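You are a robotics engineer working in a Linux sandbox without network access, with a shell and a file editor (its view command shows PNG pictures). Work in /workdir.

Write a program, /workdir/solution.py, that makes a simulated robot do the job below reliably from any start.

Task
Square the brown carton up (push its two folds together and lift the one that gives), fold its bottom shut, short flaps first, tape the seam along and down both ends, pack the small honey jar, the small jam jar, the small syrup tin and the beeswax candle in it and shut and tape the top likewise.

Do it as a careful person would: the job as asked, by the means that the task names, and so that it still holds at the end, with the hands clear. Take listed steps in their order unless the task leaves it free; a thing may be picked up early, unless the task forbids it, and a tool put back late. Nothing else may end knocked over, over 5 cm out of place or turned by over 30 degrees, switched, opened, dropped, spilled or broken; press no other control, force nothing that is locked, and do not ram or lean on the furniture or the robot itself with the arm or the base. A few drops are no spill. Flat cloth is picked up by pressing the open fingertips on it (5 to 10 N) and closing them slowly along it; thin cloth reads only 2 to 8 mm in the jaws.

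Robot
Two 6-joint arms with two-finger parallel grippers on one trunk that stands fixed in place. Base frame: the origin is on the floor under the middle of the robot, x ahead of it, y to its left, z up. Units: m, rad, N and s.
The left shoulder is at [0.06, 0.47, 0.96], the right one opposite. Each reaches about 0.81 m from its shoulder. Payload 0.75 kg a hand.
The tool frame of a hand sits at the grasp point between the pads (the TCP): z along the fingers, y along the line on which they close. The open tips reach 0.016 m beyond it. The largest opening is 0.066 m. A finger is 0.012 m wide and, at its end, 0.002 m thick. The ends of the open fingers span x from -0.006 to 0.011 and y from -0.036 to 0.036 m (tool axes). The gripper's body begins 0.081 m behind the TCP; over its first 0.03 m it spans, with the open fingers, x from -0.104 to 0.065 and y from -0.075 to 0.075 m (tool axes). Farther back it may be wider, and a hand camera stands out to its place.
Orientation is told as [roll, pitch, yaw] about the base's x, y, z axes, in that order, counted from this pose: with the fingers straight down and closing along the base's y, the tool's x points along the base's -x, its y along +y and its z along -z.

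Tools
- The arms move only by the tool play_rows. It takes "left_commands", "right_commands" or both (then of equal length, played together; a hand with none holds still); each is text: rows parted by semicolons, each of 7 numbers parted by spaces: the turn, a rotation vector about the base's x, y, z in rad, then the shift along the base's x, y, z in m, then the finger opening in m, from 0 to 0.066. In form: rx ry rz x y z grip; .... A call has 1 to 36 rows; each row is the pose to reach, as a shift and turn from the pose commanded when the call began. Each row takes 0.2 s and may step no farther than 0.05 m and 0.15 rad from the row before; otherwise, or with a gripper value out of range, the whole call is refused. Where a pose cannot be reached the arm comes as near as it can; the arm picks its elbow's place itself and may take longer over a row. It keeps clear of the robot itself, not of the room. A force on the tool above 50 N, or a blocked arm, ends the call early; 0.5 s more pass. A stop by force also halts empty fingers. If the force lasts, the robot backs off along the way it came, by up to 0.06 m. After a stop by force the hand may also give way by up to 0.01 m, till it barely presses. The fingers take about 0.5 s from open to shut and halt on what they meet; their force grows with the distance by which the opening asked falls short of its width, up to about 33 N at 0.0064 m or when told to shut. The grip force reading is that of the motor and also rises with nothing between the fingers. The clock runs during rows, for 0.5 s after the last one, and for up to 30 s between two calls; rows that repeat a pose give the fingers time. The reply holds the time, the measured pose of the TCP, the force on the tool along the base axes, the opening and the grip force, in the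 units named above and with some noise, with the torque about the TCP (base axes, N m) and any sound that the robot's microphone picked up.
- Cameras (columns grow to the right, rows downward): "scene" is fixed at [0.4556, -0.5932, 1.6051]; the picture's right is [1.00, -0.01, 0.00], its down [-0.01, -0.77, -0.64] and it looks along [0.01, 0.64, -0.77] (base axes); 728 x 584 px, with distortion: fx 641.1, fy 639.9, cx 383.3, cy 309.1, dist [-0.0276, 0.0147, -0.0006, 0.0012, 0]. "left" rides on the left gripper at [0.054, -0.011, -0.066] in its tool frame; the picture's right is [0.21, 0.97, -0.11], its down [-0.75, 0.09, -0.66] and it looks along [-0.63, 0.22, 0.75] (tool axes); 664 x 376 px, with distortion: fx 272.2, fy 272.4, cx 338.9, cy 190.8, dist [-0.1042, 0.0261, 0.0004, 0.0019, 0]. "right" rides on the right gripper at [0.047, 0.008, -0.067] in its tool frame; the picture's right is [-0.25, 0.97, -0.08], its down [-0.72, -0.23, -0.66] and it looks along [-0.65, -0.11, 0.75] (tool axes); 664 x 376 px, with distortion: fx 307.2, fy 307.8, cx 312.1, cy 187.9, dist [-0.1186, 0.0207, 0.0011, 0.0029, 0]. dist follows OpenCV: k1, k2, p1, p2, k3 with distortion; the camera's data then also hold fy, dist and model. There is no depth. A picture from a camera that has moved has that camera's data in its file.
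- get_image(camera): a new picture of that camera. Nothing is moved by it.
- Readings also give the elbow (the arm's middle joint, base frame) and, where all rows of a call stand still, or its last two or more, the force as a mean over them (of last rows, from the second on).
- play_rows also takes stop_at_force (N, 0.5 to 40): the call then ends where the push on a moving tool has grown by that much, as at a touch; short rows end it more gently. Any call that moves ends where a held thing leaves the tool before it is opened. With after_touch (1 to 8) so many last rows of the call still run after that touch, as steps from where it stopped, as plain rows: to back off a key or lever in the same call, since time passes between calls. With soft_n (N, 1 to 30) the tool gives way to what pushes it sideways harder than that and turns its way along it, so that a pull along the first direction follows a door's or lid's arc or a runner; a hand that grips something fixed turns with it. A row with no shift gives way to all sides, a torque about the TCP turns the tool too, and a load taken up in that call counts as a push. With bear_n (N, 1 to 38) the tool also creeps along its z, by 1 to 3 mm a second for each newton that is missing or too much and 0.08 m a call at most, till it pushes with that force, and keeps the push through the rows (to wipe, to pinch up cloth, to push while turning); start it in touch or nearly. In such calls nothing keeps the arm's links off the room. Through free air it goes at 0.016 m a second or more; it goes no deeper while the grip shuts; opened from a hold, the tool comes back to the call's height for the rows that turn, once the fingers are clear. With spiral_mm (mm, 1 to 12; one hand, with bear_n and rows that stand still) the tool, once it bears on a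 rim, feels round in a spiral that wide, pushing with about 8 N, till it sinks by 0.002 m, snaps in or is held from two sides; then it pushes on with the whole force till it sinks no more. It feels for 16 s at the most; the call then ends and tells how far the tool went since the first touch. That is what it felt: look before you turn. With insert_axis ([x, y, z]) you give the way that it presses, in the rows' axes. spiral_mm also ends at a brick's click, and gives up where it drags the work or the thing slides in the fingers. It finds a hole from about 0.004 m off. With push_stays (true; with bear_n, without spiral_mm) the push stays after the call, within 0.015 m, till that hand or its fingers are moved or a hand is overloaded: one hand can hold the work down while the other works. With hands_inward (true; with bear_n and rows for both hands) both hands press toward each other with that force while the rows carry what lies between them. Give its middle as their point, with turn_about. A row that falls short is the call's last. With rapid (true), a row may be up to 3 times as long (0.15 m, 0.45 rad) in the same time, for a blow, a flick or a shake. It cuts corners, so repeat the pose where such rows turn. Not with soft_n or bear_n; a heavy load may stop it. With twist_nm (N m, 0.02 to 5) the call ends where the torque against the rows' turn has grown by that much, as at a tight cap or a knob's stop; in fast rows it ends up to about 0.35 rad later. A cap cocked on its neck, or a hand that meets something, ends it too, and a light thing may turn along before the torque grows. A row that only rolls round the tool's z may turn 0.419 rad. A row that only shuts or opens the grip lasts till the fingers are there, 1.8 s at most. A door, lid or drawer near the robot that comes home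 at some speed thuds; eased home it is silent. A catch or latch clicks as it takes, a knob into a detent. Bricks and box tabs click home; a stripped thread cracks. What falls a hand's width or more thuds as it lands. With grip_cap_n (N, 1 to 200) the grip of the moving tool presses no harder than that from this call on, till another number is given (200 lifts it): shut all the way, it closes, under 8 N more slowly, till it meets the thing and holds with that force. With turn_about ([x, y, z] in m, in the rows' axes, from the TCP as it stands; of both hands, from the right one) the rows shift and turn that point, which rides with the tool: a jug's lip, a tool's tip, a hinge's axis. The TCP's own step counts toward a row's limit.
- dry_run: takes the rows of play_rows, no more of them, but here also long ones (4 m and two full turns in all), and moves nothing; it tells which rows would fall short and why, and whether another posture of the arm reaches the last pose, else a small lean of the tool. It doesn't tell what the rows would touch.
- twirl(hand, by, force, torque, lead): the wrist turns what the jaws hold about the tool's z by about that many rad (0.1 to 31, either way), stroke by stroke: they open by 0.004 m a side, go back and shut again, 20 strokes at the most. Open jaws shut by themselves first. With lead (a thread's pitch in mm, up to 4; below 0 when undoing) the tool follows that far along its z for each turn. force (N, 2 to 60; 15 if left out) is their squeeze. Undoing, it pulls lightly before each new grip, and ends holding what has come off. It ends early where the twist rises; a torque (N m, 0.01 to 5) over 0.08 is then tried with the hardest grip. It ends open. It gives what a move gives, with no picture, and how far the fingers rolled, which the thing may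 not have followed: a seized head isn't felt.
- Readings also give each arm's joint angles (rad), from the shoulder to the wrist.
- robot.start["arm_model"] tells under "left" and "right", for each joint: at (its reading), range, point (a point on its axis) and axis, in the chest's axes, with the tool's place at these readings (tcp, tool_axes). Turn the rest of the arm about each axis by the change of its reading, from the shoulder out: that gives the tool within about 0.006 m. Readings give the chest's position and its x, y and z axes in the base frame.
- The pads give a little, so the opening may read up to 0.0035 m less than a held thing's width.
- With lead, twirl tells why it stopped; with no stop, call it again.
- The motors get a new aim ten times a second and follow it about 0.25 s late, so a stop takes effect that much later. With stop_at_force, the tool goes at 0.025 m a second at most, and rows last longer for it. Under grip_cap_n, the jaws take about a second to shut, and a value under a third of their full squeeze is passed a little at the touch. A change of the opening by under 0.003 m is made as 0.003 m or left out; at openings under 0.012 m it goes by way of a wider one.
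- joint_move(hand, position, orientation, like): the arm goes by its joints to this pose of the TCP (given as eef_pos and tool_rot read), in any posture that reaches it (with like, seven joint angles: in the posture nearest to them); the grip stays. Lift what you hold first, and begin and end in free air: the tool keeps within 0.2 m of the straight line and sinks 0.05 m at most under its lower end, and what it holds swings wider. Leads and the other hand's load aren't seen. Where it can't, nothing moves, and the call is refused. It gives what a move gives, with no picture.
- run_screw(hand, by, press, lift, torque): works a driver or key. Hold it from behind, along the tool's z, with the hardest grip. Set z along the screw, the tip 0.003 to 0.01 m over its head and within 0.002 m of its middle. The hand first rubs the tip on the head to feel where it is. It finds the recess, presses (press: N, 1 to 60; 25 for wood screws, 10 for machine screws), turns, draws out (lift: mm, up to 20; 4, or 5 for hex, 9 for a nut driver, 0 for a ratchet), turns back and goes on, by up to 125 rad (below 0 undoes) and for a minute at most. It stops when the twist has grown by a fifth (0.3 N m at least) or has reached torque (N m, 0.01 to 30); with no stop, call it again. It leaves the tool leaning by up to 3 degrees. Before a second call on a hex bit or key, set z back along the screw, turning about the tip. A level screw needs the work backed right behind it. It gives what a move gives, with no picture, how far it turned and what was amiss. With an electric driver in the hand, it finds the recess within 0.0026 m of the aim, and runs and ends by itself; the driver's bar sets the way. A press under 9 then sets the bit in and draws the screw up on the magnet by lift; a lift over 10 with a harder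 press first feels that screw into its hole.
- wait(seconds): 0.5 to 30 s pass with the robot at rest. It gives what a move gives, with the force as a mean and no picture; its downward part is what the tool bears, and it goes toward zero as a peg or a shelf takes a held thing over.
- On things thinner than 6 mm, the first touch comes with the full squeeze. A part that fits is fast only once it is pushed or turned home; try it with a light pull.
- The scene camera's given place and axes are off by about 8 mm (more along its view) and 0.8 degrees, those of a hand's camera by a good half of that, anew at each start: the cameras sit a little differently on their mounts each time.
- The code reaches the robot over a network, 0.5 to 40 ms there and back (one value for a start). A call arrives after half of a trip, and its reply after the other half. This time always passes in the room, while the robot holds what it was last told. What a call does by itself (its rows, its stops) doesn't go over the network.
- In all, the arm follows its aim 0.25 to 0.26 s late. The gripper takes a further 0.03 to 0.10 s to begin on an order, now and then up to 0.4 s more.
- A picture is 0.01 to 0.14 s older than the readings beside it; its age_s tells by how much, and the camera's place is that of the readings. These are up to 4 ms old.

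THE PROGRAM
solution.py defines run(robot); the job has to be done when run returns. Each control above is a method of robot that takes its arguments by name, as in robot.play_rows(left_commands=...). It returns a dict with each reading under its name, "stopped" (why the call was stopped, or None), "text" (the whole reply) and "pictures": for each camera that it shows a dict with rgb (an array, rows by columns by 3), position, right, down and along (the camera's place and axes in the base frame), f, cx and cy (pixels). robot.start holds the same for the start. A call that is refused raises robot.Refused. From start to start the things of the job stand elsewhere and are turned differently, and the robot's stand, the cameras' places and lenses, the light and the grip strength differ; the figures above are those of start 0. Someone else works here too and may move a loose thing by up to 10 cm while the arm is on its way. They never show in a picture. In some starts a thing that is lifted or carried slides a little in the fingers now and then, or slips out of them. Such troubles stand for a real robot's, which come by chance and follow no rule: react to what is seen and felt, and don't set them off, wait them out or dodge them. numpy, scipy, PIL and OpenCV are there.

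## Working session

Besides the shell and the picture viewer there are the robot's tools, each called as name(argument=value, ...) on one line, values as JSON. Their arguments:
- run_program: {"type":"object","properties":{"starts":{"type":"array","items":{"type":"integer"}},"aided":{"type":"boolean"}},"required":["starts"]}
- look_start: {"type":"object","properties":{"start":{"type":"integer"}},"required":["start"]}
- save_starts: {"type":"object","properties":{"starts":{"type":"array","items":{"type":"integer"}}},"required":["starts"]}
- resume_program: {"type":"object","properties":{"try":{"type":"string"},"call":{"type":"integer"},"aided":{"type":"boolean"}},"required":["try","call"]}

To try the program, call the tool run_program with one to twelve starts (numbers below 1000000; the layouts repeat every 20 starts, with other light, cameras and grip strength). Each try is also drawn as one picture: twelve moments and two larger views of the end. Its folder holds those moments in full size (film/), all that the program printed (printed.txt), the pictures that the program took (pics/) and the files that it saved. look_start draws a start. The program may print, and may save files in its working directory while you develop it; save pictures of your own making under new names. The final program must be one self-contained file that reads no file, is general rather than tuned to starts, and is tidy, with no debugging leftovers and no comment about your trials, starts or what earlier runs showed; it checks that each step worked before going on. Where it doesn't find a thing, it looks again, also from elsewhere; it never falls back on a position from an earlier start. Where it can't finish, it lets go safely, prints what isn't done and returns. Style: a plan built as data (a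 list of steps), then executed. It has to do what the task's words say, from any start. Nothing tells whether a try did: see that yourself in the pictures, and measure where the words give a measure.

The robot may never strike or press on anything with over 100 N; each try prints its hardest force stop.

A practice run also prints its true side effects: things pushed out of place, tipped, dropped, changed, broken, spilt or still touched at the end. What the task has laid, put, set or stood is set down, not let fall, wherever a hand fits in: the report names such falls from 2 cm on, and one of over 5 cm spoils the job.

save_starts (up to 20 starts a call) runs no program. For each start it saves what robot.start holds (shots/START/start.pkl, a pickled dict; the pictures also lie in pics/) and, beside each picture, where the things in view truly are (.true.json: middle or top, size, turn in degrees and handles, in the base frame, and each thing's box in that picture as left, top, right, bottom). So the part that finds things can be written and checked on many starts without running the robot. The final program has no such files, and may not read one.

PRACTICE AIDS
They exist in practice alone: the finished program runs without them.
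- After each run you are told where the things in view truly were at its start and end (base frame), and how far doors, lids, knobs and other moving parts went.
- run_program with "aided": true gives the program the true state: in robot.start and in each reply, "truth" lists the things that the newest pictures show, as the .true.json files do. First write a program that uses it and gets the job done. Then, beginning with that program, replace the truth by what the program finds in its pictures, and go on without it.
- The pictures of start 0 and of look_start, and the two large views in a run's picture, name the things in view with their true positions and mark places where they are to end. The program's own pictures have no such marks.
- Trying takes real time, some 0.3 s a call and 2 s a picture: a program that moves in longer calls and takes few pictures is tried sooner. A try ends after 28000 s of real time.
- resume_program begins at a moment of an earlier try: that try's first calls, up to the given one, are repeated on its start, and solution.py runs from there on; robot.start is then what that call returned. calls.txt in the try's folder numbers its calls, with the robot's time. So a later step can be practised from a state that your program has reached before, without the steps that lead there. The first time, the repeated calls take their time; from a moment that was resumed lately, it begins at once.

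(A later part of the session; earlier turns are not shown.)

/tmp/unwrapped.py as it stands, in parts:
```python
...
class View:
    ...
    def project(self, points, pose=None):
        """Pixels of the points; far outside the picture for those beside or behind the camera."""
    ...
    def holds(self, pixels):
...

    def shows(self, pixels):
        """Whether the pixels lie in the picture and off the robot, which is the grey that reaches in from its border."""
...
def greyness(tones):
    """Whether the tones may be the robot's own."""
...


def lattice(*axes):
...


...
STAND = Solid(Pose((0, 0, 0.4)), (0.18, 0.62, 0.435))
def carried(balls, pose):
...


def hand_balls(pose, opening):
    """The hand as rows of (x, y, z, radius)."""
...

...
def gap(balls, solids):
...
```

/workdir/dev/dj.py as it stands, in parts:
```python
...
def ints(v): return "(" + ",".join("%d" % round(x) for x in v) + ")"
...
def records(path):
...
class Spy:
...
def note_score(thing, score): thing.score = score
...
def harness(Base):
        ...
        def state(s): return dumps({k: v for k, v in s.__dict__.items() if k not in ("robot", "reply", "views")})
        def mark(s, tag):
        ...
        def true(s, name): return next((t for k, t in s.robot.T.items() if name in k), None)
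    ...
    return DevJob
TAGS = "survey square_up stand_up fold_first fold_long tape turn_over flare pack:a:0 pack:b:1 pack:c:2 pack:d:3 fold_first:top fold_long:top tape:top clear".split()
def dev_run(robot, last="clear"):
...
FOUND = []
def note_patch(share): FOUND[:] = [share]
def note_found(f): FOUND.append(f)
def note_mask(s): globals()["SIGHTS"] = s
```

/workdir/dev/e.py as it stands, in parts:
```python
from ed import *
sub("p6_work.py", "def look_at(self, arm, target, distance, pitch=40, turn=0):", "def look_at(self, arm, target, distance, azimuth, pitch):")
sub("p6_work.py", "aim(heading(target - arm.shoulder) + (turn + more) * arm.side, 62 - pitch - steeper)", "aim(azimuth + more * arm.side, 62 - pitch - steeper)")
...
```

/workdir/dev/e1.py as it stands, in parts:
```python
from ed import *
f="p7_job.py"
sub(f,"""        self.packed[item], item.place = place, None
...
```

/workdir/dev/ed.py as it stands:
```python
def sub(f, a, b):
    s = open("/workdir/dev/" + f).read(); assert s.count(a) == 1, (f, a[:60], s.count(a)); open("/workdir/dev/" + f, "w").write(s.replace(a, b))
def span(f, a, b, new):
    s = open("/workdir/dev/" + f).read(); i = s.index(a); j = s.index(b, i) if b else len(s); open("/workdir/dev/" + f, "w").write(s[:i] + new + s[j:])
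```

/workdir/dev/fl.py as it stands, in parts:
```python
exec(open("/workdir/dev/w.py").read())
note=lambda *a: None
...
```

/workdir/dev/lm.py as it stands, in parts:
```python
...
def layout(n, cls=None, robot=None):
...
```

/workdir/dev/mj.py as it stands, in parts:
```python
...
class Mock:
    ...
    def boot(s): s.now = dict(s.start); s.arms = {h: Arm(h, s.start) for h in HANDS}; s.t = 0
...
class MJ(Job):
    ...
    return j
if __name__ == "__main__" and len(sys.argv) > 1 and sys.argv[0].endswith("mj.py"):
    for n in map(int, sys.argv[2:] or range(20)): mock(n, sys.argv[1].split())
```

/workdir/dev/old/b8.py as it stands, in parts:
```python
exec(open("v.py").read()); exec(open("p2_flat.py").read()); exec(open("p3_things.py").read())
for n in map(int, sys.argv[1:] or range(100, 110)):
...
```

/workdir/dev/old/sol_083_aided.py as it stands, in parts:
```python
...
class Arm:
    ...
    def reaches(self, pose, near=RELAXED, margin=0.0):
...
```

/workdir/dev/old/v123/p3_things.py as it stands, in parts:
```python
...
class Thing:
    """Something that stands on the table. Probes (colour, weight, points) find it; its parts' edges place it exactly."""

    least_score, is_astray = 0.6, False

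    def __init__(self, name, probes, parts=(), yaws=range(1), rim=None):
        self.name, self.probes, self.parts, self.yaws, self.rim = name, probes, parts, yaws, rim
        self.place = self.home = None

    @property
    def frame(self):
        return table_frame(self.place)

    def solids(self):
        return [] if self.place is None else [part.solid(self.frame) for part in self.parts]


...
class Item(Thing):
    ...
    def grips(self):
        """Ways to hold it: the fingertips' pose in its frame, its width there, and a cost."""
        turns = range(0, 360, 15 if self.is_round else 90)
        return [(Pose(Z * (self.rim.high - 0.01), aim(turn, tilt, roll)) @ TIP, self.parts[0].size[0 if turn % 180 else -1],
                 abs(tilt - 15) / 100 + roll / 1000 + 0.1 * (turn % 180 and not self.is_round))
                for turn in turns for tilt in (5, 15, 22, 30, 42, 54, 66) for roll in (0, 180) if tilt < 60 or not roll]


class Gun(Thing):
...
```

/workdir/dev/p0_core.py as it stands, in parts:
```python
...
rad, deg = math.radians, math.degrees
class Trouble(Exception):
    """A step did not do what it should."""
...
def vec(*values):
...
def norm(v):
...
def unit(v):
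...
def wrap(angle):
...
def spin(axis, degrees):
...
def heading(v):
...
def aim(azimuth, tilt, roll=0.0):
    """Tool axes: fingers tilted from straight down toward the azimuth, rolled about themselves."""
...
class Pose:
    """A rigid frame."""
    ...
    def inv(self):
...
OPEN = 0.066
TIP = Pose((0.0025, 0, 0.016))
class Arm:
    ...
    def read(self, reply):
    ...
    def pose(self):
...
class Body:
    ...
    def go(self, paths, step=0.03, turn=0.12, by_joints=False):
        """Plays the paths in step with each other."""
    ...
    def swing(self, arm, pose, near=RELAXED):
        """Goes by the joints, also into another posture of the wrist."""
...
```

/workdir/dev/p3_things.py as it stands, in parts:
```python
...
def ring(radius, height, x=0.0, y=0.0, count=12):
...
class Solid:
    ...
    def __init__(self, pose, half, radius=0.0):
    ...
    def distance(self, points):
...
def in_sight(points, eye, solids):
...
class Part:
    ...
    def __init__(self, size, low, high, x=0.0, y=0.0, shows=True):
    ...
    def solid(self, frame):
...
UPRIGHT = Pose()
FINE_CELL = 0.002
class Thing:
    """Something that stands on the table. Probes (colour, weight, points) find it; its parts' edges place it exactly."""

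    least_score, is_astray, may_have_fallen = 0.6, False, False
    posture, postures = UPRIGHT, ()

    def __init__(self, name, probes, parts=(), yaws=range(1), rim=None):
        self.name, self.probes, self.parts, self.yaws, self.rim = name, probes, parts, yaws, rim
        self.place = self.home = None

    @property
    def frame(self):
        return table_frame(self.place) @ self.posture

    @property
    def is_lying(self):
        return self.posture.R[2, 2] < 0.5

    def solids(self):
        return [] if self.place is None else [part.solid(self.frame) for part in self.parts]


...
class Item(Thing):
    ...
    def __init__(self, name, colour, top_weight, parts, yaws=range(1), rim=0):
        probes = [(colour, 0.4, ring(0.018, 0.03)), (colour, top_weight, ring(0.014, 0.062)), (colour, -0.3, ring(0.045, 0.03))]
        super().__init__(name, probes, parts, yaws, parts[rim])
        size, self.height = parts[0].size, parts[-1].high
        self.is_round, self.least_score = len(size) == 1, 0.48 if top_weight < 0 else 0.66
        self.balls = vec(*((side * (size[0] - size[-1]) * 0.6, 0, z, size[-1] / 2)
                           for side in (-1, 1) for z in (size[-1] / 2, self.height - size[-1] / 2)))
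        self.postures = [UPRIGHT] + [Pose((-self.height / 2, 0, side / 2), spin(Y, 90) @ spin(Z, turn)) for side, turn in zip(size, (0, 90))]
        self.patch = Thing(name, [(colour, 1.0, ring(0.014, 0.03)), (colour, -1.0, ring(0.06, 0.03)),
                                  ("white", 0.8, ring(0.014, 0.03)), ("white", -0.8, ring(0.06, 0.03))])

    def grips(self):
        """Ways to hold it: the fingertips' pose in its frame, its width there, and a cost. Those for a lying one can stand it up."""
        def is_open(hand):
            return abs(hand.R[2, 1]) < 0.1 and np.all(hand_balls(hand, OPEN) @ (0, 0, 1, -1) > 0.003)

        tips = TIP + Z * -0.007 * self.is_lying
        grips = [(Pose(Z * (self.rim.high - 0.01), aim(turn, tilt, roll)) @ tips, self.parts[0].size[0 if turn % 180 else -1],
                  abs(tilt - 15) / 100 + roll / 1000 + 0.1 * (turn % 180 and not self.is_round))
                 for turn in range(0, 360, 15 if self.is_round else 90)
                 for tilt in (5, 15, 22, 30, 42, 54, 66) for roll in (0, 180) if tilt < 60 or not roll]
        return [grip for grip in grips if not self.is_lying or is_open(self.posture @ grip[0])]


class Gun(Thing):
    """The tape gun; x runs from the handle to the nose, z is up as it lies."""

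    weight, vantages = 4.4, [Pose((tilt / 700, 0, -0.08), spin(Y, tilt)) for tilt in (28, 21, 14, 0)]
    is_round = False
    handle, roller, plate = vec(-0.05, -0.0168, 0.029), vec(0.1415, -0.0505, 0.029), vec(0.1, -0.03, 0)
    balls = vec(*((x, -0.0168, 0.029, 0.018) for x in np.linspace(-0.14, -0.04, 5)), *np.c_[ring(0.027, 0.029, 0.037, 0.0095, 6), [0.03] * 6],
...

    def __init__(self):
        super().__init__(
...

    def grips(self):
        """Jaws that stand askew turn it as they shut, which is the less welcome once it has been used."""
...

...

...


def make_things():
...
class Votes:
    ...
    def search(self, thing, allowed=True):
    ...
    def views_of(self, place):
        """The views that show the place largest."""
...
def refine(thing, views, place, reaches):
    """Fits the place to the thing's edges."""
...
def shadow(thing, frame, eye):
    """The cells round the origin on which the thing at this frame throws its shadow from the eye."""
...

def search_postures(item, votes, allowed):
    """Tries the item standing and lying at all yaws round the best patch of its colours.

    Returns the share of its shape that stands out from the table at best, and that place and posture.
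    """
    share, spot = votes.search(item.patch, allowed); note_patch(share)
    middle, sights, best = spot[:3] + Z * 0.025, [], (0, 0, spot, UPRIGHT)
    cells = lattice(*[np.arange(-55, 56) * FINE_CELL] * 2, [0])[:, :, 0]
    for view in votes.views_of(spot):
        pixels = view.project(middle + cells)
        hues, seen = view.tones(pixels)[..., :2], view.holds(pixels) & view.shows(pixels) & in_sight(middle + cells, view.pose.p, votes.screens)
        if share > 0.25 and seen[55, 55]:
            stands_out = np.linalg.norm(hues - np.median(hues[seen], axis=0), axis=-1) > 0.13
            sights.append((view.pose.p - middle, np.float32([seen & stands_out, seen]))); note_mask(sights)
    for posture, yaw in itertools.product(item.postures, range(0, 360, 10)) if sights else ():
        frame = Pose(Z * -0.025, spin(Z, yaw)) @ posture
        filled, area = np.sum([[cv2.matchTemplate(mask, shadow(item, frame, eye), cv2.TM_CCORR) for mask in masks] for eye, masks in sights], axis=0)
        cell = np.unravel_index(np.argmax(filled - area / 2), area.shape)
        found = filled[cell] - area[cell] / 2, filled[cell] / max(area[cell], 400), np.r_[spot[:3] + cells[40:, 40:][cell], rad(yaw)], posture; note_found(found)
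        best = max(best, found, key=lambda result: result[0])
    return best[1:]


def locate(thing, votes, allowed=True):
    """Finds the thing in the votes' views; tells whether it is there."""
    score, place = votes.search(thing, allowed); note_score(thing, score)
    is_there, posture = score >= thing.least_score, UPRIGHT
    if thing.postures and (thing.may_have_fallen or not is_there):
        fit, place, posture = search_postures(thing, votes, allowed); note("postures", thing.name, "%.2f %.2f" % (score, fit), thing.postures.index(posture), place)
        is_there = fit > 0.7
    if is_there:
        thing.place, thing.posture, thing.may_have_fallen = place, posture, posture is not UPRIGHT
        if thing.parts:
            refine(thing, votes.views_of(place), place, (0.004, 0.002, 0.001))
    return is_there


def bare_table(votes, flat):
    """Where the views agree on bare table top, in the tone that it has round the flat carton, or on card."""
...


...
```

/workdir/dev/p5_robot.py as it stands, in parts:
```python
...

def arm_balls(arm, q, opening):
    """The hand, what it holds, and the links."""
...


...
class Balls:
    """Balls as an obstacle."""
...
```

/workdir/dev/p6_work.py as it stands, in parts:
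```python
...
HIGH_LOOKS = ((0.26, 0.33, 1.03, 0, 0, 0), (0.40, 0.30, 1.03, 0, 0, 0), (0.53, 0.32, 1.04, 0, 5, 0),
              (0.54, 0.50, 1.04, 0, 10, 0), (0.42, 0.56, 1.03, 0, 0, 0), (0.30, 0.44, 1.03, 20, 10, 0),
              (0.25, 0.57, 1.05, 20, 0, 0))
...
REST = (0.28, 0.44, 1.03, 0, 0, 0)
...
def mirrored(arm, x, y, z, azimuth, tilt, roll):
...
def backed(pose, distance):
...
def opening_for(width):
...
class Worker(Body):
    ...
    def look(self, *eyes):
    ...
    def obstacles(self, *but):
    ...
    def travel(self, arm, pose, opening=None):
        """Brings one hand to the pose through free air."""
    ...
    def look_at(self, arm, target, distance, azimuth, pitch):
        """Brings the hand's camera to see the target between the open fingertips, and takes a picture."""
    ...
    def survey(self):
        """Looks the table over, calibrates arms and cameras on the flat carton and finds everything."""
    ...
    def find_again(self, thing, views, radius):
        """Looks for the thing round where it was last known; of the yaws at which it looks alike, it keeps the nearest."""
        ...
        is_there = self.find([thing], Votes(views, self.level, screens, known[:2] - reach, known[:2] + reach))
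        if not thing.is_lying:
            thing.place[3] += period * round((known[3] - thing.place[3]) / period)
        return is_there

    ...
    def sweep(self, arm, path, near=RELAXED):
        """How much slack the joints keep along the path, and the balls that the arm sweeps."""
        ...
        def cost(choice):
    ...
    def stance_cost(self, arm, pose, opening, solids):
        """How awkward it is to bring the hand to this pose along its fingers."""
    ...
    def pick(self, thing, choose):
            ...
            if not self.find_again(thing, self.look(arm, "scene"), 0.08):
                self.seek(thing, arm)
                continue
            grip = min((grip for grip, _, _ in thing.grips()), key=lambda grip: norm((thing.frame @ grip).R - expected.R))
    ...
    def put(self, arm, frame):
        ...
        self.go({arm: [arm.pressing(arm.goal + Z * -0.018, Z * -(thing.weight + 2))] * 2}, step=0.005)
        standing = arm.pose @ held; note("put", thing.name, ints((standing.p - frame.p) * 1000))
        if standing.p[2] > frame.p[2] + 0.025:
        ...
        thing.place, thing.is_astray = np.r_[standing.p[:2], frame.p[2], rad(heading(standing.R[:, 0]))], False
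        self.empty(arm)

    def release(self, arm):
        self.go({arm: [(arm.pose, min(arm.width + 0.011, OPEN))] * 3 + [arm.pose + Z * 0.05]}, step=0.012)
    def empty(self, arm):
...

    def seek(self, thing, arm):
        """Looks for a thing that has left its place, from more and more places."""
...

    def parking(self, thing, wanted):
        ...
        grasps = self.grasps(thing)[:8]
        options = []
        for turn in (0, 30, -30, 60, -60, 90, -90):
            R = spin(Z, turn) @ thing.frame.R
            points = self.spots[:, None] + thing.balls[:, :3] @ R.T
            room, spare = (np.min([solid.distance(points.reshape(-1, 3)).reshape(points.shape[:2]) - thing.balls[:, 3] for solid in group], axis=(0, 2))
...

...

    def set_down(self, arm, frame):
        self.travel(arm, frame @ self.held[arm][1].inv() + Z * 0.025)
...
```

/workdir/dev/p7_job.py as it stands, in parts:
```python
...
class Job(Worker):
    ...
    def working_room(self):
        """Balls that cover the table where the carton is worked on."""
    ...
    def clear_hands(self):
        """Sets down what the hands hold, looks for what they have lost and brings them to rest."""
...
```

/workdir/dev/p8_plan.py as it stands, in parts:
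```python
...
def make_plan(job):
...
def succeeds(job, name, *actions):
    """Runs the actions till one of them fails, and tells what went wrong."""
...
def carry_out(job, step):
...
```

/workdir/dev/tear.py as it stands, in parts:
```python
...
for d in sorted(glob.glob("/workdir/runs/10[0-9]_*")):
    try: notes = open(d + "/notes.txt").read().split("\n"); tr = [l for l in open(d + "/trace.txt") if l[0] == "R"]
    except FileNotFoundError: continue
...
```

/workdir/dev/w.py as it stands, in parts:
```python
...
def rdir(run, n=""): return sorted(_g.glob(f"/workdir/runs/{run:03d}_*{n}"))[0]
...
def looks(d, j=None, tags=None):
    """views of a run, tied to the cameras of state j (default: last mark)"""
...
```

View /workdir/my/a.png

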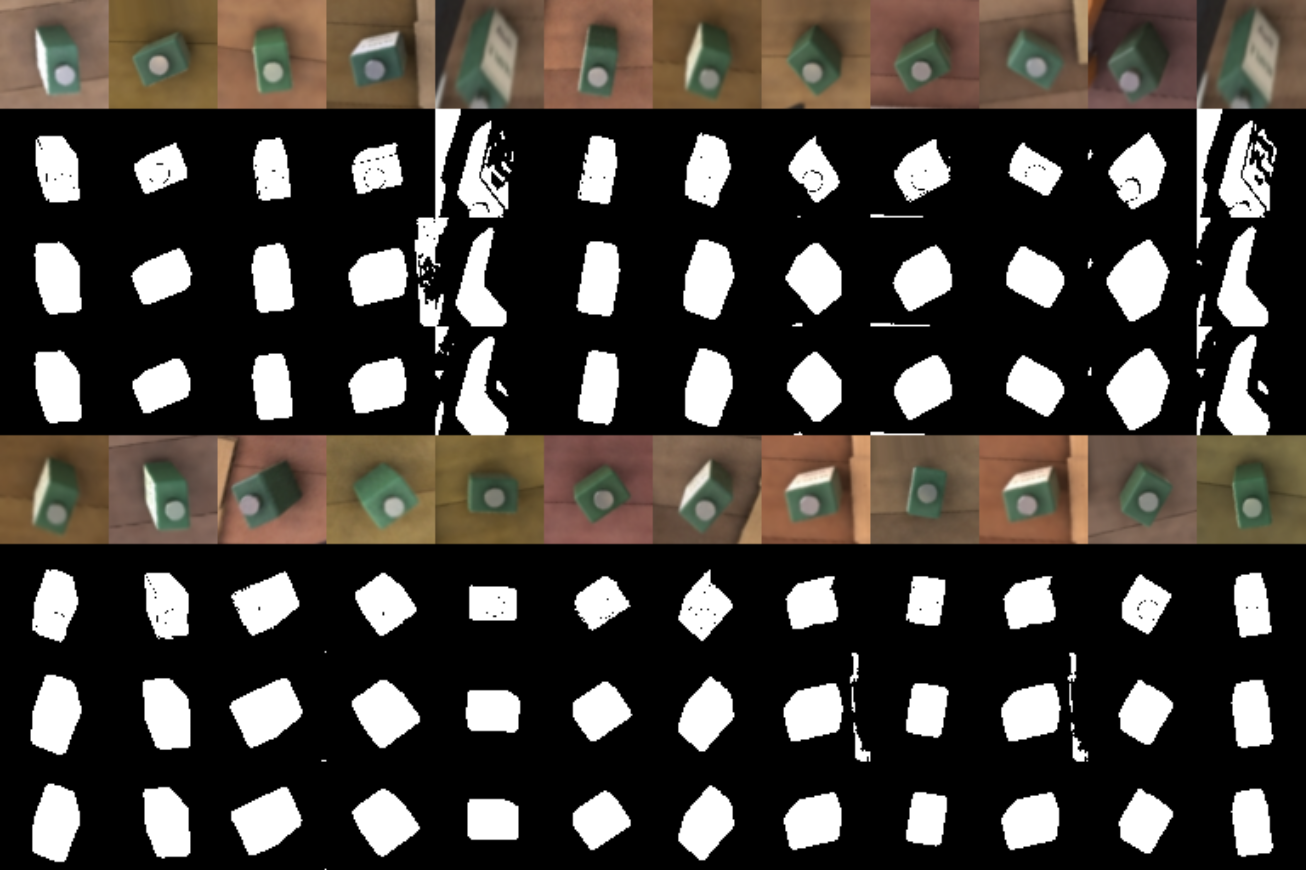

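```bash
cd /workdir/dev; cat > /tmp/ed1.py <<'E'
from ed import *
f="p3_things.py"
span(f,'    least_score, is_astray, may_have_fallen','    def __init__(self, name, probes','''    least_score, is_astray = 0.6, False
    # How it rests, the ways in which it can come to rest after a fall, and those of them that have to be reckoned with.
    posture, landings, postures = UPRIGHT, (), ()

''')
span(f,'        self.postures = [UPRIGHT] +','\n    def grips','''        if not self.is_round:
            self.landings = [UPRIGHT] + [Pose((-parts[0].high / 2, 0, side / 2), spin(Y, 90) @ spin(Z, turn)) for side, turn in zip(size, (0, 90))]
            self.patch = Thing(name, [(colour, 1.0, ring(0.014, 0.03)), (colour, -1.0, ring(0.06, 0.03)),
                                      ("white", 0.8, ring(0.014, 0.03)), ("white", -0.8, ring(0.06, 0.03))])
''')
span(f,'def search_postures','def bare_table','''def search_postures(item, votes, allowed):
    """Tries the item's postures at all yaws round the best patch of its colours, against what looks colder than the table.

    Returns the share of its shape that does so at best, and that place and posture.
    """
    share, spot = votes.search(item.patch, allowed); note_patch(share)
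    middle, sights, best = spot[:3] + Z * 0.025, [], (0, 0, spot, UPRIGHT)
    cells = lattice(*[np.arange(-55, 56) * FINE_CELL] * 2, [0])[:, :, 0]
    for view in votes.views_of(spot):
        pixels, eye = view.project(middle + cells), view.pose.p
        seen = view.holds(pixels) & view.shows(pixels) & in_sight(2 * (middle + cells) - eye, eye, votes.screens)
        if share > 0.25 and seen[55, 55]:
            tones = view.tones(pixels)
            warmth = tones @ (1, 0.25, 0)
            is_cold = (warmth < 0.55 * np.percentile(warmth[seen], 65)) | greyness(tones)
            sights.append((eye - middle, np.float32([seen & is_cold, seen]))); note_mask(sights)
    for posture, yaw in itertools.product(item.postures, range(0, 360, 10)) if sights else ():
        frame = Pose(Z * -0.025, spin(Z, yaw)) @ posture
        filled, area = np.sum([[cv2.matchTemplate(mask, shadow(item, frame, eye), cv2.TM_CCORR) for mask in masks] for eye, masks in sights], axis=0)
        cell = np.unravel_index(np.argmax(filled - area / 2), area.shape)
        found = filled[cell] - area[cell] / 2, filled[cell] / max(area[cell], 400), np.r_[spot[:3] + cells[40:, 40:][cell], rad(yaw)], posture; note_found(found)
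        best = max(best, found, key=lambda result: result[0])
    return best[1:]


def locate(thing, votes, allowed=True):
    """Finds the thing in the votes' views; tells whether it is there."""
    score, place, posture = search_postures(thing, votes, allowed) if thing.postures else (*votes.search(thing, allowed), UPRIGHT); note_score(thing, score)
    if score >= thing.least_score:
        thing.place, thing.posture = place, posture
        if thing.parts:
            refine(thing, votes.views_of(place), place, (0.004, 0.002, 0.001))
    return score >= thing.least_score


''')
f="p6_work.py"
sub(f,'''        if not thing.is_lying:
            thing.place[3] +=''','''        if len(thing.postures) < 2:
            thing.place[3] +=''')
span(f,'        standing = arm.pose @ held; note("put"','        self.empty(arm)\n\n    def release','''        note("put", thing.name, ints(((arm.pose @ held).p - frame.p) * 1000))
        if (arm.pose @ held).p[2] > frame.p[2] + 0.025:
            raise Trouble(f"something is under the {thing.name}")
        if frame.R[2, 2] > 0.5:
            thing.posture, thing.postures = UPRIGHT, ()
        foot = arm.pose @ held @ thing.posture.inv()
        thing.place, thing.is_astray = np.r_[foot.p[:2], frame.p[2] - thing.posture.p[2], rad(heading(foot.R[:, 0]))], False
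''')
span(f,'    def seek(self','        options = []\n        for turn in (0, 30','''    def seek(self, thing, arm, has_fallen=False):
        """Looks for a thing that has left its place, from more and more places."""
        if has_fallen or thing.is_lying:
            thing.postures = thing.landings
        views = self.look("scene")
        places = sorted(HIGH_LOOKS, key=lambda place: norm(mirrored(arm, *place).p - thing.place[:3]))
        for count, place in enumerate(places):
            self.travel(arm, mirrored(arm, *place), OPEN)
            views += self.look(arm)
            if count and self.find_again(thing, views, 0.06 + 0.04 * count) and (not thing.postures or self.examine(thing, arm)):
                return
        raise Trouble(f"the {thing.name} is not to be seen")

    def examine(self, item, arm):
        """Looks down on a fallen item from several sides to learn its posture; tells whether it is there."""
        target, views = item.place[:3] + Z * 0.025, []
        for turn, pitch in ((0, 88), (45, 68), (0, 64), (-45, 68)):
            views += self.look_at(arm, target, 0.27, heading(target - arm.shoulder) + turn, pitch)
        if not self.find_again(item, views, 0.03):
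            return False
        item.postures = [item.posture] * int(item.is_lying); note("examined", rep(item))
        return True

    def parking(self, thing, wanted):
        """A grasp, and an upright frame on the table that leaves the wanted balls free."""
        solids = self.obstacles(thing, self.table)
        grasps = self.grasps(thing)[:8]
''')
sub(f,'''        for turn in (0, 30, -30, 60, -60, 90, -90):
            R = spin(Z, turn) @ thing.frame.R
''','''        for turn in range(-180, 180, 30) if thing.is_lying else range(-90, 91, 30):
            R = spin(Z, turn + deg(thing.place[3]))
''')
f="p7_job.py"
sub(f,"                self.seek(thing, arm)\n                thing.is_astray","                self.seek(thing, arm, has_fallen=True)\n                thing.is_astray")
E
PYTHONPATH=. python3 /tmp/ed1.py
cat >> dj.py <<'E'
def rep(it):
    F=FOUND[1:]; out="patch %.2f n%d"%(FOUND[0], len(SIGHTS) if F else 0)
    if not F: return out
    b=max(F,key=lambda f:f[0])
    for k,p in enumerate(it.landings):
        f=max((f for f in F if f[3] is p),key=lambda f:f[0],default=None)
        if f: out+=" | %s%d g%.0f f%.2f %s y%.0f"%("*"*(f is b),k,f[0],f[1],ints(f[2][:2]*1000),deg(f[2][3]))
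    r=[f for f in F if f[3] is b[3] and abs(wrap(f[2][3]-b[2][3]))>2.5]
    if r and b[3] is not UPRIGHT: out+=" rev g%.0f"%max(f[0] for f in r)
    return out
E
cat > ly.py <<'E'
exec(open("/workdir/dev/w.py").read())
note=lambda *a: None
def fresh(j):
    new=make_things()[0]
    for a,b in zip(new,j.items): a.place=None if b.place is None else b.place.copy()
    j.items=new
if __name__=="__main__" and sys.argv[0].endswith("ly.py"):
  for run,n,c in ((123,"864",(0.359,0.329)),(118,"826",None)):
    d=rdir(run,n); j,V=looks(d,tags=["pack:b:1"]); L=[l for l in open(d+"/notes.txt") if "left the tool" in l and l.startswith("TEXT")]; n0=int(L[-1].split()[1])
    V=[v for v in V if v.n>n0]; j.carton=V[0].then.carton; j.items=V[0].then.items; fresh(j); it=j.items[2]; p0=it.place.copy(); print(n,p0)
    for k in (3,4,8):
        it.place=p0.copy(); it.postures=it.landings; ok=j.find_again(it,V[:k],0.1); print(k,ok,rep(it))
    p0=it.place.copy(); it.postures=[it.posture]
    for i,v in enumerate(V[:22]):
        if v.camera.arm and norm(v.pose.p-p0[:3])<0.25: it.place=p0.copy(); ok=j.find_again(it,V[i:i+2],0.08); print(" close",ok,rep(it))
E
python3 ly.py
cat > fp.py <<'E'
exec(open("/workdir/dev/ly.py").read())
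from multiprocessing import Pool
def one(d):
    j,V=looks(d,j=state(list(records(d+"/marks.pkl"))[0]["state"]),tags=["start"]); fresh(j); t=j.items[2]; c=t.place[:3]+Z*0.025; p0=t.place.copy()
    V=[v for v in V if v.camera.arm and v.holds(v.project(c)) and unit(v.pose.p-c)[2]>0.8][:4]
    t.postures=t.landings; ok=j.find_again(t,V,0.05) if V else None
    G=[max((f[0] for f in FOUND[1:] if f[3] is p),default=1) for p in t.landings]
    return "%s %d %s %s %.2f off%.0f %.2f;"%(d[-3:],len(V),ok,"LYING"*int(t.is_lying),getattr(t,"score",0),norm((t.place-p0)[:2])*1000,max(G[1:])/G[0])
ds=sorted(sum((_g.glob("/workdir/runs/%s_*"%r) for r in sys.argv[1:]),[]))
with Pool(2) as p: print(*p.map(one,ds,1))
E
OMP_NUM_THREADS=1 python3 fp.py 123 115 118
```

```text
864 [0.384 0.358 0.744 0.   ]
3 True patch 0.80 n1 | 0 g320 f0.98 (366,331) y80 | 1 g295 f0.93 (362,329) y90 | *2 g350 f0.96 (361,337) y246 rev g338
4 True patch 0.82 n2 | 0 g733 f0.99 (356,333) y70 | 1 g718 f0.94 (360,333) y260 | *2 g842 f0.94 (361,336) y253 rev g816
8 True patch 0.80 n3 | 0 g844 f0.95 (355,332) y80 | 1 g906 f0.92 (359,336) y260 | *2 g1040 f0.93 (361,336) y253 rev g1002
 close True patch 0.87 n1 | *2 g478 f0.93 (365,334) y253 rev g476
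 close True patch 0.83 n1 | *2 g390 f0.95 (363,338) y259 rev g386
826 [0.292 0.317 0.737 0.   ]
3 True patch 1.00 n2 | 0 g540 f0.96 (329,321) y20 | 1 g550 f0.94 (329,321) y20 | *2 g702 f0.95 (333,321) y3 rev g674
4 True patch 1.00 n2 | 0 g540 f0.96 (329,321) y20 | 1 g550 f0.94 (329,321) y20 | *2 g702 f0.95 (333,321) y3 rev g674
8 True patch 1.00 n3 | 0 g744 f0.75 (329,327) y0 | 1 g956 f0.84 (329,327) y0 | *2 g1258 f0.93 (332,321) y4 rev g1205
 close True patch 1.00 n1 | *2 g564 f0.91 (332,320) y5 rev g542
 close True patch 1.00 n1 | *2 g459 f0.97 (332,320) y4 rev g438
 close True patch 1.00 n1 | *2 g502 f0.93 (331,323) y4 rev g491
 close True patch 1.00 n1 | *2 g498 f0.94 (332,320) y5 rev g490
 close True patch 1.00 n1 | *2 g488 f0.93 (332,323) y4 rev g478
 close True patch 1.00 n1 | *2 g522 f0.94 (332,321) y5 rev g510
 close True patch 1.00 n1 | *2 g511 f0.95 (331,323) y4 rev g488
800 3 True  0.93 off0 0.90; 810 2 True  0.94 off1 0.91; 811 1 True  0.94 off1 0.93; 812 4 True  0.92 off0 0.85; 813 1 True  0.92 off1 0.91; 814 4 True  0.87 off0 0.93; 815 1 True  0.95 off1 0.95; 816 3 True  0.91 off1 0.87; 817 3 True  0.95 off0 0.88; 818 3 True  0.93 off0 0.89; 819 3 True  0.93 off1 0.87; 813 1 True  0.93 off0 0.88; 815 1 True  0.95 off0 0.95; 820 2 True  0.93 off0 0.96; 822 4 True  0.89 off0 0.91; 824 4 True  0.92 off0 0.90; 826 4 True  0.93 off0 0.82; 827 4 True  0.92 off0 0.90; 829 3 True  0.92 off0 0.87; 832 4 True  0.93 off0 0.84; 834 4 True  0.92 off0 0.91; 832 4 True  0.91 off0 0.88; 843 2 True  0.91 off1 0.88; 851 1 True  0.93 off1 0.95; 860 2 True  0.92 off1 0.93; 861 4 True  0.90 off1 0.94; 862 4 True  0.91 off0 0.99; 864 4 True  0.93 off0 0.88; 867 3 True  0.91 off0 0.88; 869 2 True  0.89 off1 0.91; 870 1 True  0.95 off1 0.89;
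```

```bash
cd /workdir/dev; cat md.py; echo ----; cat mj.py | cut -c1-260; cat m4
```

```text
"""mock with one thing displaced as the hand comes for it: md.py seeds"""
exec(open("/workdir/dev/mj.py").read().split('if __name__ == "__main__" and len')[0])
class MD(MJ):
    def find_again(s, th, *a):
        s.count += 1
        if s.count == s.when:
            p = th.place.copy()
            for _ in range(200):
                a = s.rng.uniform(0, 6.283); th.place = p + s.rng.uniform(0.05, 0.1) * vec(math.cos(a), math.sin(a), 0, 0); B = carried(th.balls, th.frame)
                if gap(B, s.obstacles(th, s.table)) > 0.008 and s.table.distance(B[:, :3] * (1, 1, 0) + Z * (s.level - 0.1)).max() < -0.01 and min(norm((th.frame.p - a.shoulder)[:2]) for a in s.arms) < 0.735: break
            else: th.place = p
            s.log.append("MOVED:" + th.name[:3] + ints(p[:2] * 100) + ints(th.place[:2] * 100))
        return True
def trial(seed):
    r = Mock(); j = layout(seed % 20, MD, r); r.boot(); r.j = j; j.between = {}; j.log = []; j.rng = np.random.default_rng(seed); j.count = 0; j.when = j.rng.integers(1, 9)
    for a in j.arms: j.swing(a, mirrored(a, *REST))
    for name, step in list(zip(TAGS, make_plan(j)))[1:]:
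        if not carry_out(j, step._replace(check=None)): print(seed, name, *j.log[-4:], flush=True); return j
    print(seed, "ok", len(j.log), flush=True); return j
if sys.argv[0].endswith("md.py"):
    for n in map(int, sys.argv[1:]): trial(n)
----
"""ideal mock of the job on true layouts: mj.py 'step step' layouts"""
import warnings; warnings.simplefilter("ignore")
exec(open("/workdir/dev/lm.py").read())
class Mock:
    class Refused(Exception): pass
    def boot(s): s.now = dict(s.start); s.arms = {h: Arm(h, s.start) for h in HANDS}; s.t = 0
    def play_rows(s, **k):
        for h, a in s.arms.items():
            if h + "_commands" in k:
                rows = k[h + "_commands"].split(";"); real = getattr(s.j, h); q = real.q_sent.copy(); P = real.chain(q); q[[0, 3, 5]] *= -a.side; w = float(rows[-1].split()[6])
                s.now.update({h + "_eef_pos": list(P.p), h + "_tool_rot": list(Rotation.from_matrix(P.R @ DOWN.T).as_euler("xyz")), h + "_joint angles": list(np.insert(q, 2, 0)), h + "_grip_width": max(w, s.j.between.get(h, 0))})
        s.t += 0.5 + 0.2 * len(rows); s.now["clock"] = s.t; s.now["text"] = "heard: rip rip rip snap"
        return dict(s.now)
    def joint_move(s, hand, **k): return s.play_rows(**{hand + "_commands": "0 0 0 0 0 0 %f" % s.now[hand + "_grip_width"]})
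    def wait(s, seconds): return dict(s.now)
class MJ(Job):
    def look(s, *e): return []
    def find_again(s, *a): return True
    def track(s, *a, **k): return True
    def say(s, *a, **k): pass
    peek = gunsay = gauge = say
    def mark(s, *a): pass
    def pick(s, th, choose):
        def c():
            r = choose(); s.between[r[0].name] = r[2]; return r
        p = th.place.copy(); r = super().pick(th, c); s.log.append(th.name[:3] + ints(p[:2] * 100)); return r
    def put(s, arm, frame, *a, **k):
        super().put(arm, frame, *a, **k); s.between[arm.name] = 0; s.log[-1] += ints(frame.p[:2] * 100)
if os.path.exists("/workdir/dev/mj_extra.py"): exec(open("/workdir/dev/mj_extra.py").read())
def mock(n, steps):
    r = Mock(); j = layout(n, MJ, r); r.boot(); r.j = j; j.between = {}; j.log = []; t = time.time()
    try:
        for a in j.arms: j.swing(a, mirrored(a, *REST))
        for name, step in zip(TAGS, make_plan(j)):
            if name in steps: step.act()
        print("    packing -", ",".join("%s%.0f" % (k, v * 1000) for k, v in NEAR.items())); NEAR.clear(); print(n, "ok %.0fs/%.0fs" % (r.t, time.time() - t), *j.log, flush=True)
    except Trouble as e: print(n, name, e, ["%s:%d" % (f.name, f.lineno) for f in traceback.extract_tb(e.__traceback__) if "p7" in f.filename or "p6" in f.filename or "p8" in f.filename], *j.log, flush=True)
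    return j
if __name__ == "__main__" and len(sys.argv) > 1 and sys.argv[0].endswith("mj.py"):
    for n in map(int, sys.argv[2:] or range(20)): mock(n, sys.argv[1].split())
#!/bin/bash
/workdir/dev/m3 | sed 's/ dragd//g; s/ ([0-9]*,-\?[0-9]*,[0-9]*)[lr]//g'
```

```bash
cd /workdir/dev; cat > ml.py <<'E'
"""mock with the tin falling over as it is picked: ml.py seeds"""
exec(open("/workdir/dev/mj.py").read().split('if __name__ == "__main__" and len')[0])
class ML(MJ):
    def pick(s, th, choose):
        if th is s.items[2] and not s.fell and (s.carton or s.early):
            s.fell = True; p = th.place.copy(); th.posture = th.landings[1 + int(s.rng.random() < 0.8)]; th.postures = [th.posture]
            for _ in range(200):
                th.place = p + vec(*s.rng.uniform(-0.04, 0.04, 2), 0, s.rng.uniform(0, 6.283)); B = carried(th.balls, th.frame)
                if gap(B, s.obstacles(th, s.table)) > 0.003 and s.table.distance(B[:, :3] * (1, 1, 0) + Z * (s.level - 0.1)).max() < -0.01: break
            s.log.append("FELL:%d" % th.landings.index(th.posture) + ints(th.place[:2] * 100) + "y%d" % (deg(th.place[3]) % 360)); s.at = len(s.log) - 1
            raise Trouble("fell")
        return super().pick(th, choose)
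def trial(seed):
    r = Mock(); j = layout(seed % 20, ML, r); r.boot(); r.j = j; j.between = {}; j.log = []; j.rng = np.random.default_rng(seed); j.fell = False; j.early = seed % 3 == 0; j.at = 0; t = time.time()
    for a in j.arms: j.swing(a, mirrored(a, *REST))
    for name, step in list(zip(TAGS, make_plan(j)))[1:12]:
        if not carry_out(j, step._replace(check=None)): print(seed, name, *j.log[j.at:j.at + 4], flush=True); return j
    print(seed, "ok", *j.log[j.at:j.at + 3], "%.0fs" % (time.time() - t), flush=True); return j
if sys.argv[0].endswith("ml.py"):
    for n in map(int, sys.argv[1:]): trial(n)
E
cat > ml2 <<'E'
#!/bin/bash
cd /tmp; export OMP_NUM_THREADS=1
A=(); B=(); i=0; for s in "$@"; do if (( i++ % 2 )); then B+=($s); else A+=($s); fi; done
python3 /workdir/dev/ml.py ${A[@]} > /tmp/la.txt 2>&1 & python3 /workdir/dev/ml.py ${B[@]} > /tmp/lb.txt 2>&1; wait
cat /tmp/la.txt /tmp/lb.txt | grep -v ": fell$\|^    " | uniq | cut -c1-170
E
chmod +x ml2; time ./ml2 $(seq 0 19)
```

```text
0 ok FELL:2(50,33)y9 syr(50,33)(56,33) syr(56,33)(45,6) 25s
2 ok FELL:2(30,39)y57 syr(30,39)(38,39) syr(38,39)(45,6) 25s
4 ok FELL:1(54,47)y155 syr(54,47)(49,51) syr(48,51)(45,6) 22s
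Could not square the carton up: the flat carton is not to be seen
6 square_up FELL:2(40,31)y222
Could not pack the syrup tin: there is no room to set the syrup tin aside
8 pack:c:2 FELL:2(63,36)y316
10 ok FELL:1(53,28)y165 syr(53,28)(47,30) syr(47,30)(45,6) 19s
Could not square the carton up: the flat carton is not to be seen
12 square_up FELL:2(51,-37)y347
14 ok FELL:1(31,39)y300 syr(31,39)(34,35) syr(33,35)(45,6) 20s
Could not pack the syrup tin: there is no room to set the syrup tin aside
16 pack:c:2 FELL:2(30,34)y165
Could not pack the syrup tin: there is no room to set the syrup tin aside
18 pack:c:2 FELL:2(60,-31)y89
1 ok FELL:2(36,33)y359 syr(36,33)(41,32) syr(41,32)(45,6) 23s
Could not pack the syrup tin: there is no room to set the syrup tin aside
3 pack:c:2 FELL:2(54,37)y359
Could not pack the syrup tin: there is no room to set the syrup tin aside
5 pack:c:2 FELL:1(63,24)y40
Could not pack the syrup tin: there is no room to set the syrup tin aside
7 pack:c:2 FELL:2(33,-37)y206
Could not square the carton up: the flat carton is not to be seen
9 square_up FELL:1(35,-33)y238
11 ok FELL:2(50,34)y18 syr(50,34)(55,38) syr(54,38)(45,6) 22s
Could not pack the syrup tin: there is no room to set the syrup tin aside
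13 pack:c:2 FELL:1(70,25)y312
Could not pack the syrup tin: there is no room to set the syrup tin aside
15 pack:c:2 FELL:2(69,-31)y356
17 ok FELL:1(57,-33)y250 syr(57,-33)(55,-40) syr(54,-40)(45,-6) 21s
Could not pack the syrup tin: there is no room to set the syrup tin aside
19 pack:c:2 FELL:2(54,-37)y312
real	3m4.567s
user	5m45.791s
sys	0m12.778s
```

```bash
cd /workdir/dev; cat > /tmp/k.py <<'E'
exec(open("/workdir/dev/mj.py").read().split('if __name__ == "__main__" and len')[0])
r = Mock(); j = layout(0, MJ, r); r.boot(); r.j = j; j.between = {}; j.log = []; t=j.items[2]; arm=j.left
t.posture=t.landings[2]
def grip(tilt,roll,turn): return Pose(Z*0.052,aim(turn,tilt,roll))@(TIP+Z*-0.007)
turn=[a for a in (90,270) if (t.posture@grip(66,0,a)).R[2,2]<0][0]
print([(round(deg(math.acos(-g.R[2,2]))),int(g.R[2,0]>0)*180) for g,_,_ in t.grips()])
K=[(42,0),(54,0),(66,0),(74,0),(90,0),(110,0),(42,180),(54,180),(70,180),(90,180),(110,180)]
print("lowest lying",[round(1000*(hand_balls(t.posture@grip(*k,turn),OPEN)@(0,0,1,-1)).min()) for k in K]); print("lowest upright",[round(1000*(hand_balls(grip(*k,turn),OPEN)@(0,0,1,-1)).min()) for k in K])
for d in (0.27,0.35,0.43,0.51,0.59,0.67):
    p=np.r_[(arm.shoulder+spin(Z,-20)@X*d)[:2],j.level]; out=[]
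    for k in K: out.append("".join("#" if (c:=j.stance_cost(arm,Pose(p,spin(Z,y-20))@t.posture@grip(*k,turn),OPEN,[STAND]))<0.3 else "+" if c<99 else "." for y in range(0,360,30)))
    print(d,*out)
print("upright")
for d in (0.27,0.35,0.43,0.51,0.59):
    p=np.r_[(arm.shoulder+spin(Z,-20)@X*d)[:2],j.level]; out=[]
    for k in K: out.append("".join("#" if (c:=j.stance_cost(arm,Pose(p,spin(Z,y-20-turn))@grip(*k,turn),OPEN,[STAND]))<0.3 else "+" if c<99 else "." for y in range(0,360,30)))
    print(d,*out)
E
python3 /tmp/k.py
```

```text
[(42, 0), (42, 180), (54, 0), (54, 180), (66, 0)]
lowest lying [6, 11, 10, 10, 9, 8, 8, 8, 8, 9, 10]
lowest upright [42, 38, 17, 4, -22, -57, 46, 25, -17, -63, -100]
0.27 #####....### #####....### #####+...### #####...+### ######.##### ..####.####. .+##+....##+ .+###...+##+ .####...#### .########### ..#########.
0.35 .+####..###+ ######..#### #####+.+#### #####+.+#### ######.##### .+####.####+ .+###...###+ .#####.##### .####+.+#### .########### .+#########+
0.43 ..+###.###+. ..+###.###+. ++####.####+ ######.##### ######.##### ######.##### ..+###.###+. ..+###.###+. .+####.####+ .########### .###########
0.51 ...+##.##+.. ...+##.##+.. ..++##.##++. ..+###.###+. +++###.###++ ####++.++### ...+##.##+.. ...+##.##+.. ..++#####++. .++#######++ .###+++++###
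0.59 ....+#.#+... ....+#.#+... ....+#.#+... ....++.++... ...+++.+++.. +++.......++ ....+#.#+... ....+#.#+... ....+###+... ...+++++++.. .++.......++
0.67 .....+.+.... .....+.+.... .....+.+.... ............ ............ ............ .....+.+.... .....+++.... ......+..... ............ ............
upright
0.27 .+###+.+#### ..+##+.+###. ...+#+.+##.. ...+#...##.. ............ ............ ...########+ ...########. ...##+.+###. ...+.....##. ............
0.35 .#####.##### ..###+.+###. ..###...###. ...#+...+#+. ...#.....#.+ ............ .########### ..###+.+#### ..##+...+### ...#.....##+ ............
0.43 .###+...+### .###+...+### .+##.....##+ ..##.....##. ..#.......#. ............ .###+...+### .###+...+### .###.....### ..#.......## ............
0.51 .##+.....+## .##+.....+## .##+.....+## .##.......## ..#.......#. ............ .##+.....+## .##+.....+## .##.......## .##.......## ............
0.59 .#+.......+# .#+.......+# .#+.......+# .#+.......+# .#.........# ............ .#+.......+# .#+.......+# .#+.......+# .#.........# ............
```

```bash
cd /workdir/dev; cat > /tmp/ed1.py <<'E'
from ed import *
f="p3_things.py"
span(f,'        """Ways to hold it: the fingertips','\n\nclass Gun','''        """Ways to hold it: the fingertips' pose in its frame, its width there, and a cost."""
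        tips, tilts = (TIP + Z * -0.007, (42, 54, 66, 90, 110, 130)) if self.is_lying else (TIP, (5, 15, 22, 30, 42, 54, 66))
        grips = [(Pose(Z * (self.rim.high - 0.01), aim(turn, tilt, roll)) @ tips, self.parts[0].size[0 if turn % 180 else -1],
                  abs(tilt - 15) / 100 + roll / 1000 + 0.1 * (turn % 180 and not self.is_round))
                 for turn in range(0, 360, 15 if self.is_round else 90) for tilt in tilts for roll in (0, 180)]
        return [grip for grip in grips if suits_table(self.posture @ grip[0])]
''')
f="p5_robot.py"
s=open(f).read(); i=s.index("def arm_balls")
open(f,"w").write(s[:i]+'''def suits_table(pose):
    """Whether a hand at this pose over the table closes level and keeps off it."""
    return abs(pose.R[2, 1]) < 0.1 and np.all(hand_balls(pose, OPEN) @ (0, 0, 1, -1) > 0.003)


'''+s[i:])
f="p6_work.py"
span(f,'    def parking(self','    def set_down','''    def free_frames(self, thing, posture, wanted):
        """Frames for the thing on the table that leave the wanted balls free, the best first."""
        groups, options = (self.obstacles(thing, self.table), [Balls(wanted[wanted[:, 2] - wanted[:, 3] < self.level + 0.1])]), []
        for turn in range(-180, 180, 30) if thing.is_lying else range(-90, 91, 30):
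            turned = Pose(R=spin(Z, turn + deg(thing.place[3]))) @ posture
            points = self.spots[:, None] + turned @ thing.balls[:, :3]
            room, spare = (np.min([solid.distance(points.reshape(-1, 3)).reshape(points.shape[:2]) - thing.balls[:, 3] for solid in group], axis=(0, 2))
                           for group in groups)
            way = np.linalg.norm(self.spots - thing.place[:3], axis=1)
            costs = way + abs(turn) / 1000 + 5 * (0.04 - room).clip(0) + 3 * (0.04 - spare).clip(0)
            options += [(costs[i], turned + self.spots[i]) for i in np.flatnonzero((room > 0.015) & (spare > 0.022))]
        return [frame for _, frame in sorted(options, key=lambda option: option[0])]

    def parking(self, thing, wanted):
        """A grasp, and a free frame that it reaches. A lying thing is stood up, or else laid within reach of a grip that can stand it up."""
        solids, grasps = self.obstacles(thing, self.table), self.grasps(thing)
        for posture, next_grips in [(UPRIGHT, ())] + [(thing.posture, thing.grips()[0][:1])] * thing.is_lying:
            fitting = [(arm, grip, width) for _, arm, grip, width in grasps if suits_table(posture @ grip)][:8]
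            for frame, (arm, grip, width) in itertools.product(self.free_frames(thing, posture, wanted), fitting):
                if (norm(((frame @ grip).p - arm.shoulder)[:2]) < 0.62
                        and all(self.stance_cost(arm, frame @ hold, opening_for(width), solids) < 0.3 for hold in (grip, *next_grips))):
                    return arm, grip, width, frame
        raise Trouble(f"there is no room to set the {thing.name} aside")

    def set_aside(self, thing, wanted):
        for _ in range(3):
            arm, _, _, frame = self.pick(thing, lambda: self.parking(thing, wanted))
            self.set_down(arm, frame)
            if not thing.is_lying:
                break

''')
sub("p3_things.py","return self.posture.R[2, 2] < 0.5","return bool(self.posture.R[2, 2] < 0.5)")
E
PYTHONPATH=. python3 /tmp/ed1.py; sed -i 's/j.early = seed % 3 == 0/j.early = False/' ml.py; cat > /tmp/k.py <<'E'
exec(open("/workdir/dev/w.py").read())
for t in make_things()[0]: t0=time.time(); print(t.name,sorted({(round(deg(math.acos(-g.R[2,2]))),int(g.R[2,0]>0)*180) for g,_,_ in t.grips()})[-4:], [round(1000*(hand_balls(Pose(Z*(t.rim.high-.01),aim(0,*k))@TIP,OPEN)@(0,0,1,-1)).min()) for k in ((66,0),(66,180),(54,180))],"%.2fs"%(time.time()-t0))
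E
python3 /tmp/k.py; time ./ml2 $(seq 0 29)
```

```text
honey jar [(42, 180), (54, 0), (54, 180), (66, 0)] [20, -3, 26] 0.01s
jam jar [(42, 180), (54, 0), (54, 180), (66, 0)] [14, -9, 20] 0.01s
syrup tin [(42, 180), (54, 0), (54, 180), (66, 0)] [14, -9, 20] 0.00s
candle [(42, 180), (54, 0), (54, 180), (66, 0)] [7, -16, 13] 0.01s
0 ok FELL:2(50,33)y9 syr(50,33)(56,33) syr(56,33)(45,6) 26s
2 ok FELL:2(30,39)y57 syr(30,39)(38,39) syr(38,39)(45,6) 25s
4 ok FELL:1(54,47)y155 syr(54,47)(49,51) syr(48,51)(45,6) 23s
6 ok FELL:2(28,32)y222 syr(28,32)(42,38) syr(39,36)(40,36) 21s
8 ok FELL:2(63,36)y316 syr(63,36)(54,48) syr(53,45)(50,45) 22s
10 ok FELL:1(53,28)y165 syr(53,28)(47,30) syr(47,30)(45,6) 20s
Could not pack the syrup tin: there is no room to set the syrup tin aside
12 pack:c:2 FELL:2(61,-40)y347
14 ok FELL:1(31,39)y300 syr(31,39)(34,35) syr(33,35)(45,6) 21s
16 ok FELL:2(30,34)y165 syr(30,34)(46,31) syr(42,32)(43,38) 21s
18 ok FELL:2(60,-31)y89 syr(60,-31)(53,-36) syr(50,-35)(50,-34) 24s
20 ok FELL:2(51,34)y192 syr(51,34)(47,39) syr(47,39)(45,6) 25s
22 ok FELL:2(29,33)y259 syr(29,33)(37,30) syr(37,30)(45,6) 25s
24 ok FELL:2(54,44)y308 syr(54,44)(55,39) syr(54,39)(45,6) 22s
26 ok FELL:2(27,30)y344 syr(27,30)(32,29) syr(32,29)(45,6) 23s
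28 ok FELL:1(62,40)y44 syr(62,40)(49,36) syr(50,39)(50,39) 23s
1 ok FELL:2(36,33)y359 syr(36,33)(41,32) syr(41,32)(45,6) 23s
3 ok FELL:2(54,37)y359 syr(54,37)(37,34) syr(39,36)(40,36) 24s
5 ok FELL:1(63,24)y40 syr(63,24)(49,27) syr(50,30)(50,36) 20s
7 ok FELL:2(33,-37)y206 syr(33,-37)(35,-42) syr(33,-45)(34,-45) 17s
9 ok FELL:1(29,-41)y238 syr(29,-41)(29,-48) syr(29,-48)(45,-6) 19s
11 ok FELL:2(50,34)y18 syr(50,34)(55,38) syr(54,38)(45,6) 23s
Could not pack the syrup tin: there is no room to set the syrup tin aside
13 pack:c:2 FELL:1(70,25)y312
15 ok FELL:2(69,-31)y356 syr(69,-31)(37,-30) syr(39,-32)(40,-34) 22s
17 ok FELL:1(57,-33)y250 syr(57,-33)(55,-40) syr(54,-40)(45,-6) 22s
19 ok FELL:2(54,-37)y312 syr(54,-37)(34,-29) syr(36,-30)(37,-30) 23s
21 ok FELL:2(33,38)y50 syr(33,38)(37,42) syr(36,42)(45,6) 23s
23 ok FELL:2(57,31)y190 syr(57,31)(52,36) syr(51,36)(45,6) 21s
25 ok FELL:2(56,22)y70 syr(56,22)(59,27) syr(59,27)(45,6) 21s
27 ok FELL:2(29,-42)y241 syr(29,-42)(29,-48) syr(29,-48)(45,-6) 19s
29 ok FELL:2(30,-42)y54 syr(30,-42)(32,-36) syr(32,-36)(45,-6) 22s
real	5m43.044s
user	10m39.725s
sys	0m20.302s
```

```bash
cd /workdir/dev; cat mkx; cat > x.py <<'E'
def run(robot):
    j = harness(Job)(robot); j.survey(); j.mark("survey"); tin = j.items[2]; rng = np.random.default_rng(int(abs(tin.place[0]) * 1e5))
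    wanted = j.working_room()
    def topple():
        arm = j.pick(tin, lambda: j.parking(tin, wanted))[0]
        c = (arm.pose @ j.held[arm][1]).p; P = arm.goal + Z * 0.012 + unit((arm.shoulder - c) * (1, 1, 0)) * 0.0
        for _ in range(60):
            Q = Pose(P.p, spin(spin(Z, rng.uniform(0, 360)) @ X, 50) @ P.R)
            if j.sweep(arm, [P, Q])[0] > 0.05 and gap(hand_balls(Q, OPEN), j.obstacles()) > 0.012: break
        else: Q = P
        j.go({arm: [P, Q, Q] + [OPEN] * 4}); j.go({arm: [backed(Q, 0.05) + Z * 0.03]})
        with contextlib.suppress(Trouble): j.go({arm: [0.0] * 4})
        j.clear_hands(); t = j.true("syrup"); print("lying", tin.is_lying, ints(tin.frame @ (Z * 0.0355) * 1000), ints(j.M @ np.array(t["centre"]) * 1000)); j.mark("fell")
        j.set_aside(tin, wanted); j.clear_hands(); j.look("scene", *j.arms); t = j.true("syrup"); print(" then", ints(tin.frame @ (Z * 0.0355) * 1000), ints(j.M @ np.array(t["centre"]) * 1000))
    for k in range(2):
        if not succeeds(j, "topple", topple): break
E
./mkx x.py
```

```text
#!/bin/bash
# mkx file.py : dev solution = parts + harness + experiment file
cd /workdir/dev; cat p[0-9]_*.py dj.py "$@" > ../solution.py; python3 -m py_compile ../solution.py; date
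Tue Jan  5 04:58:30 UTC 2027
```

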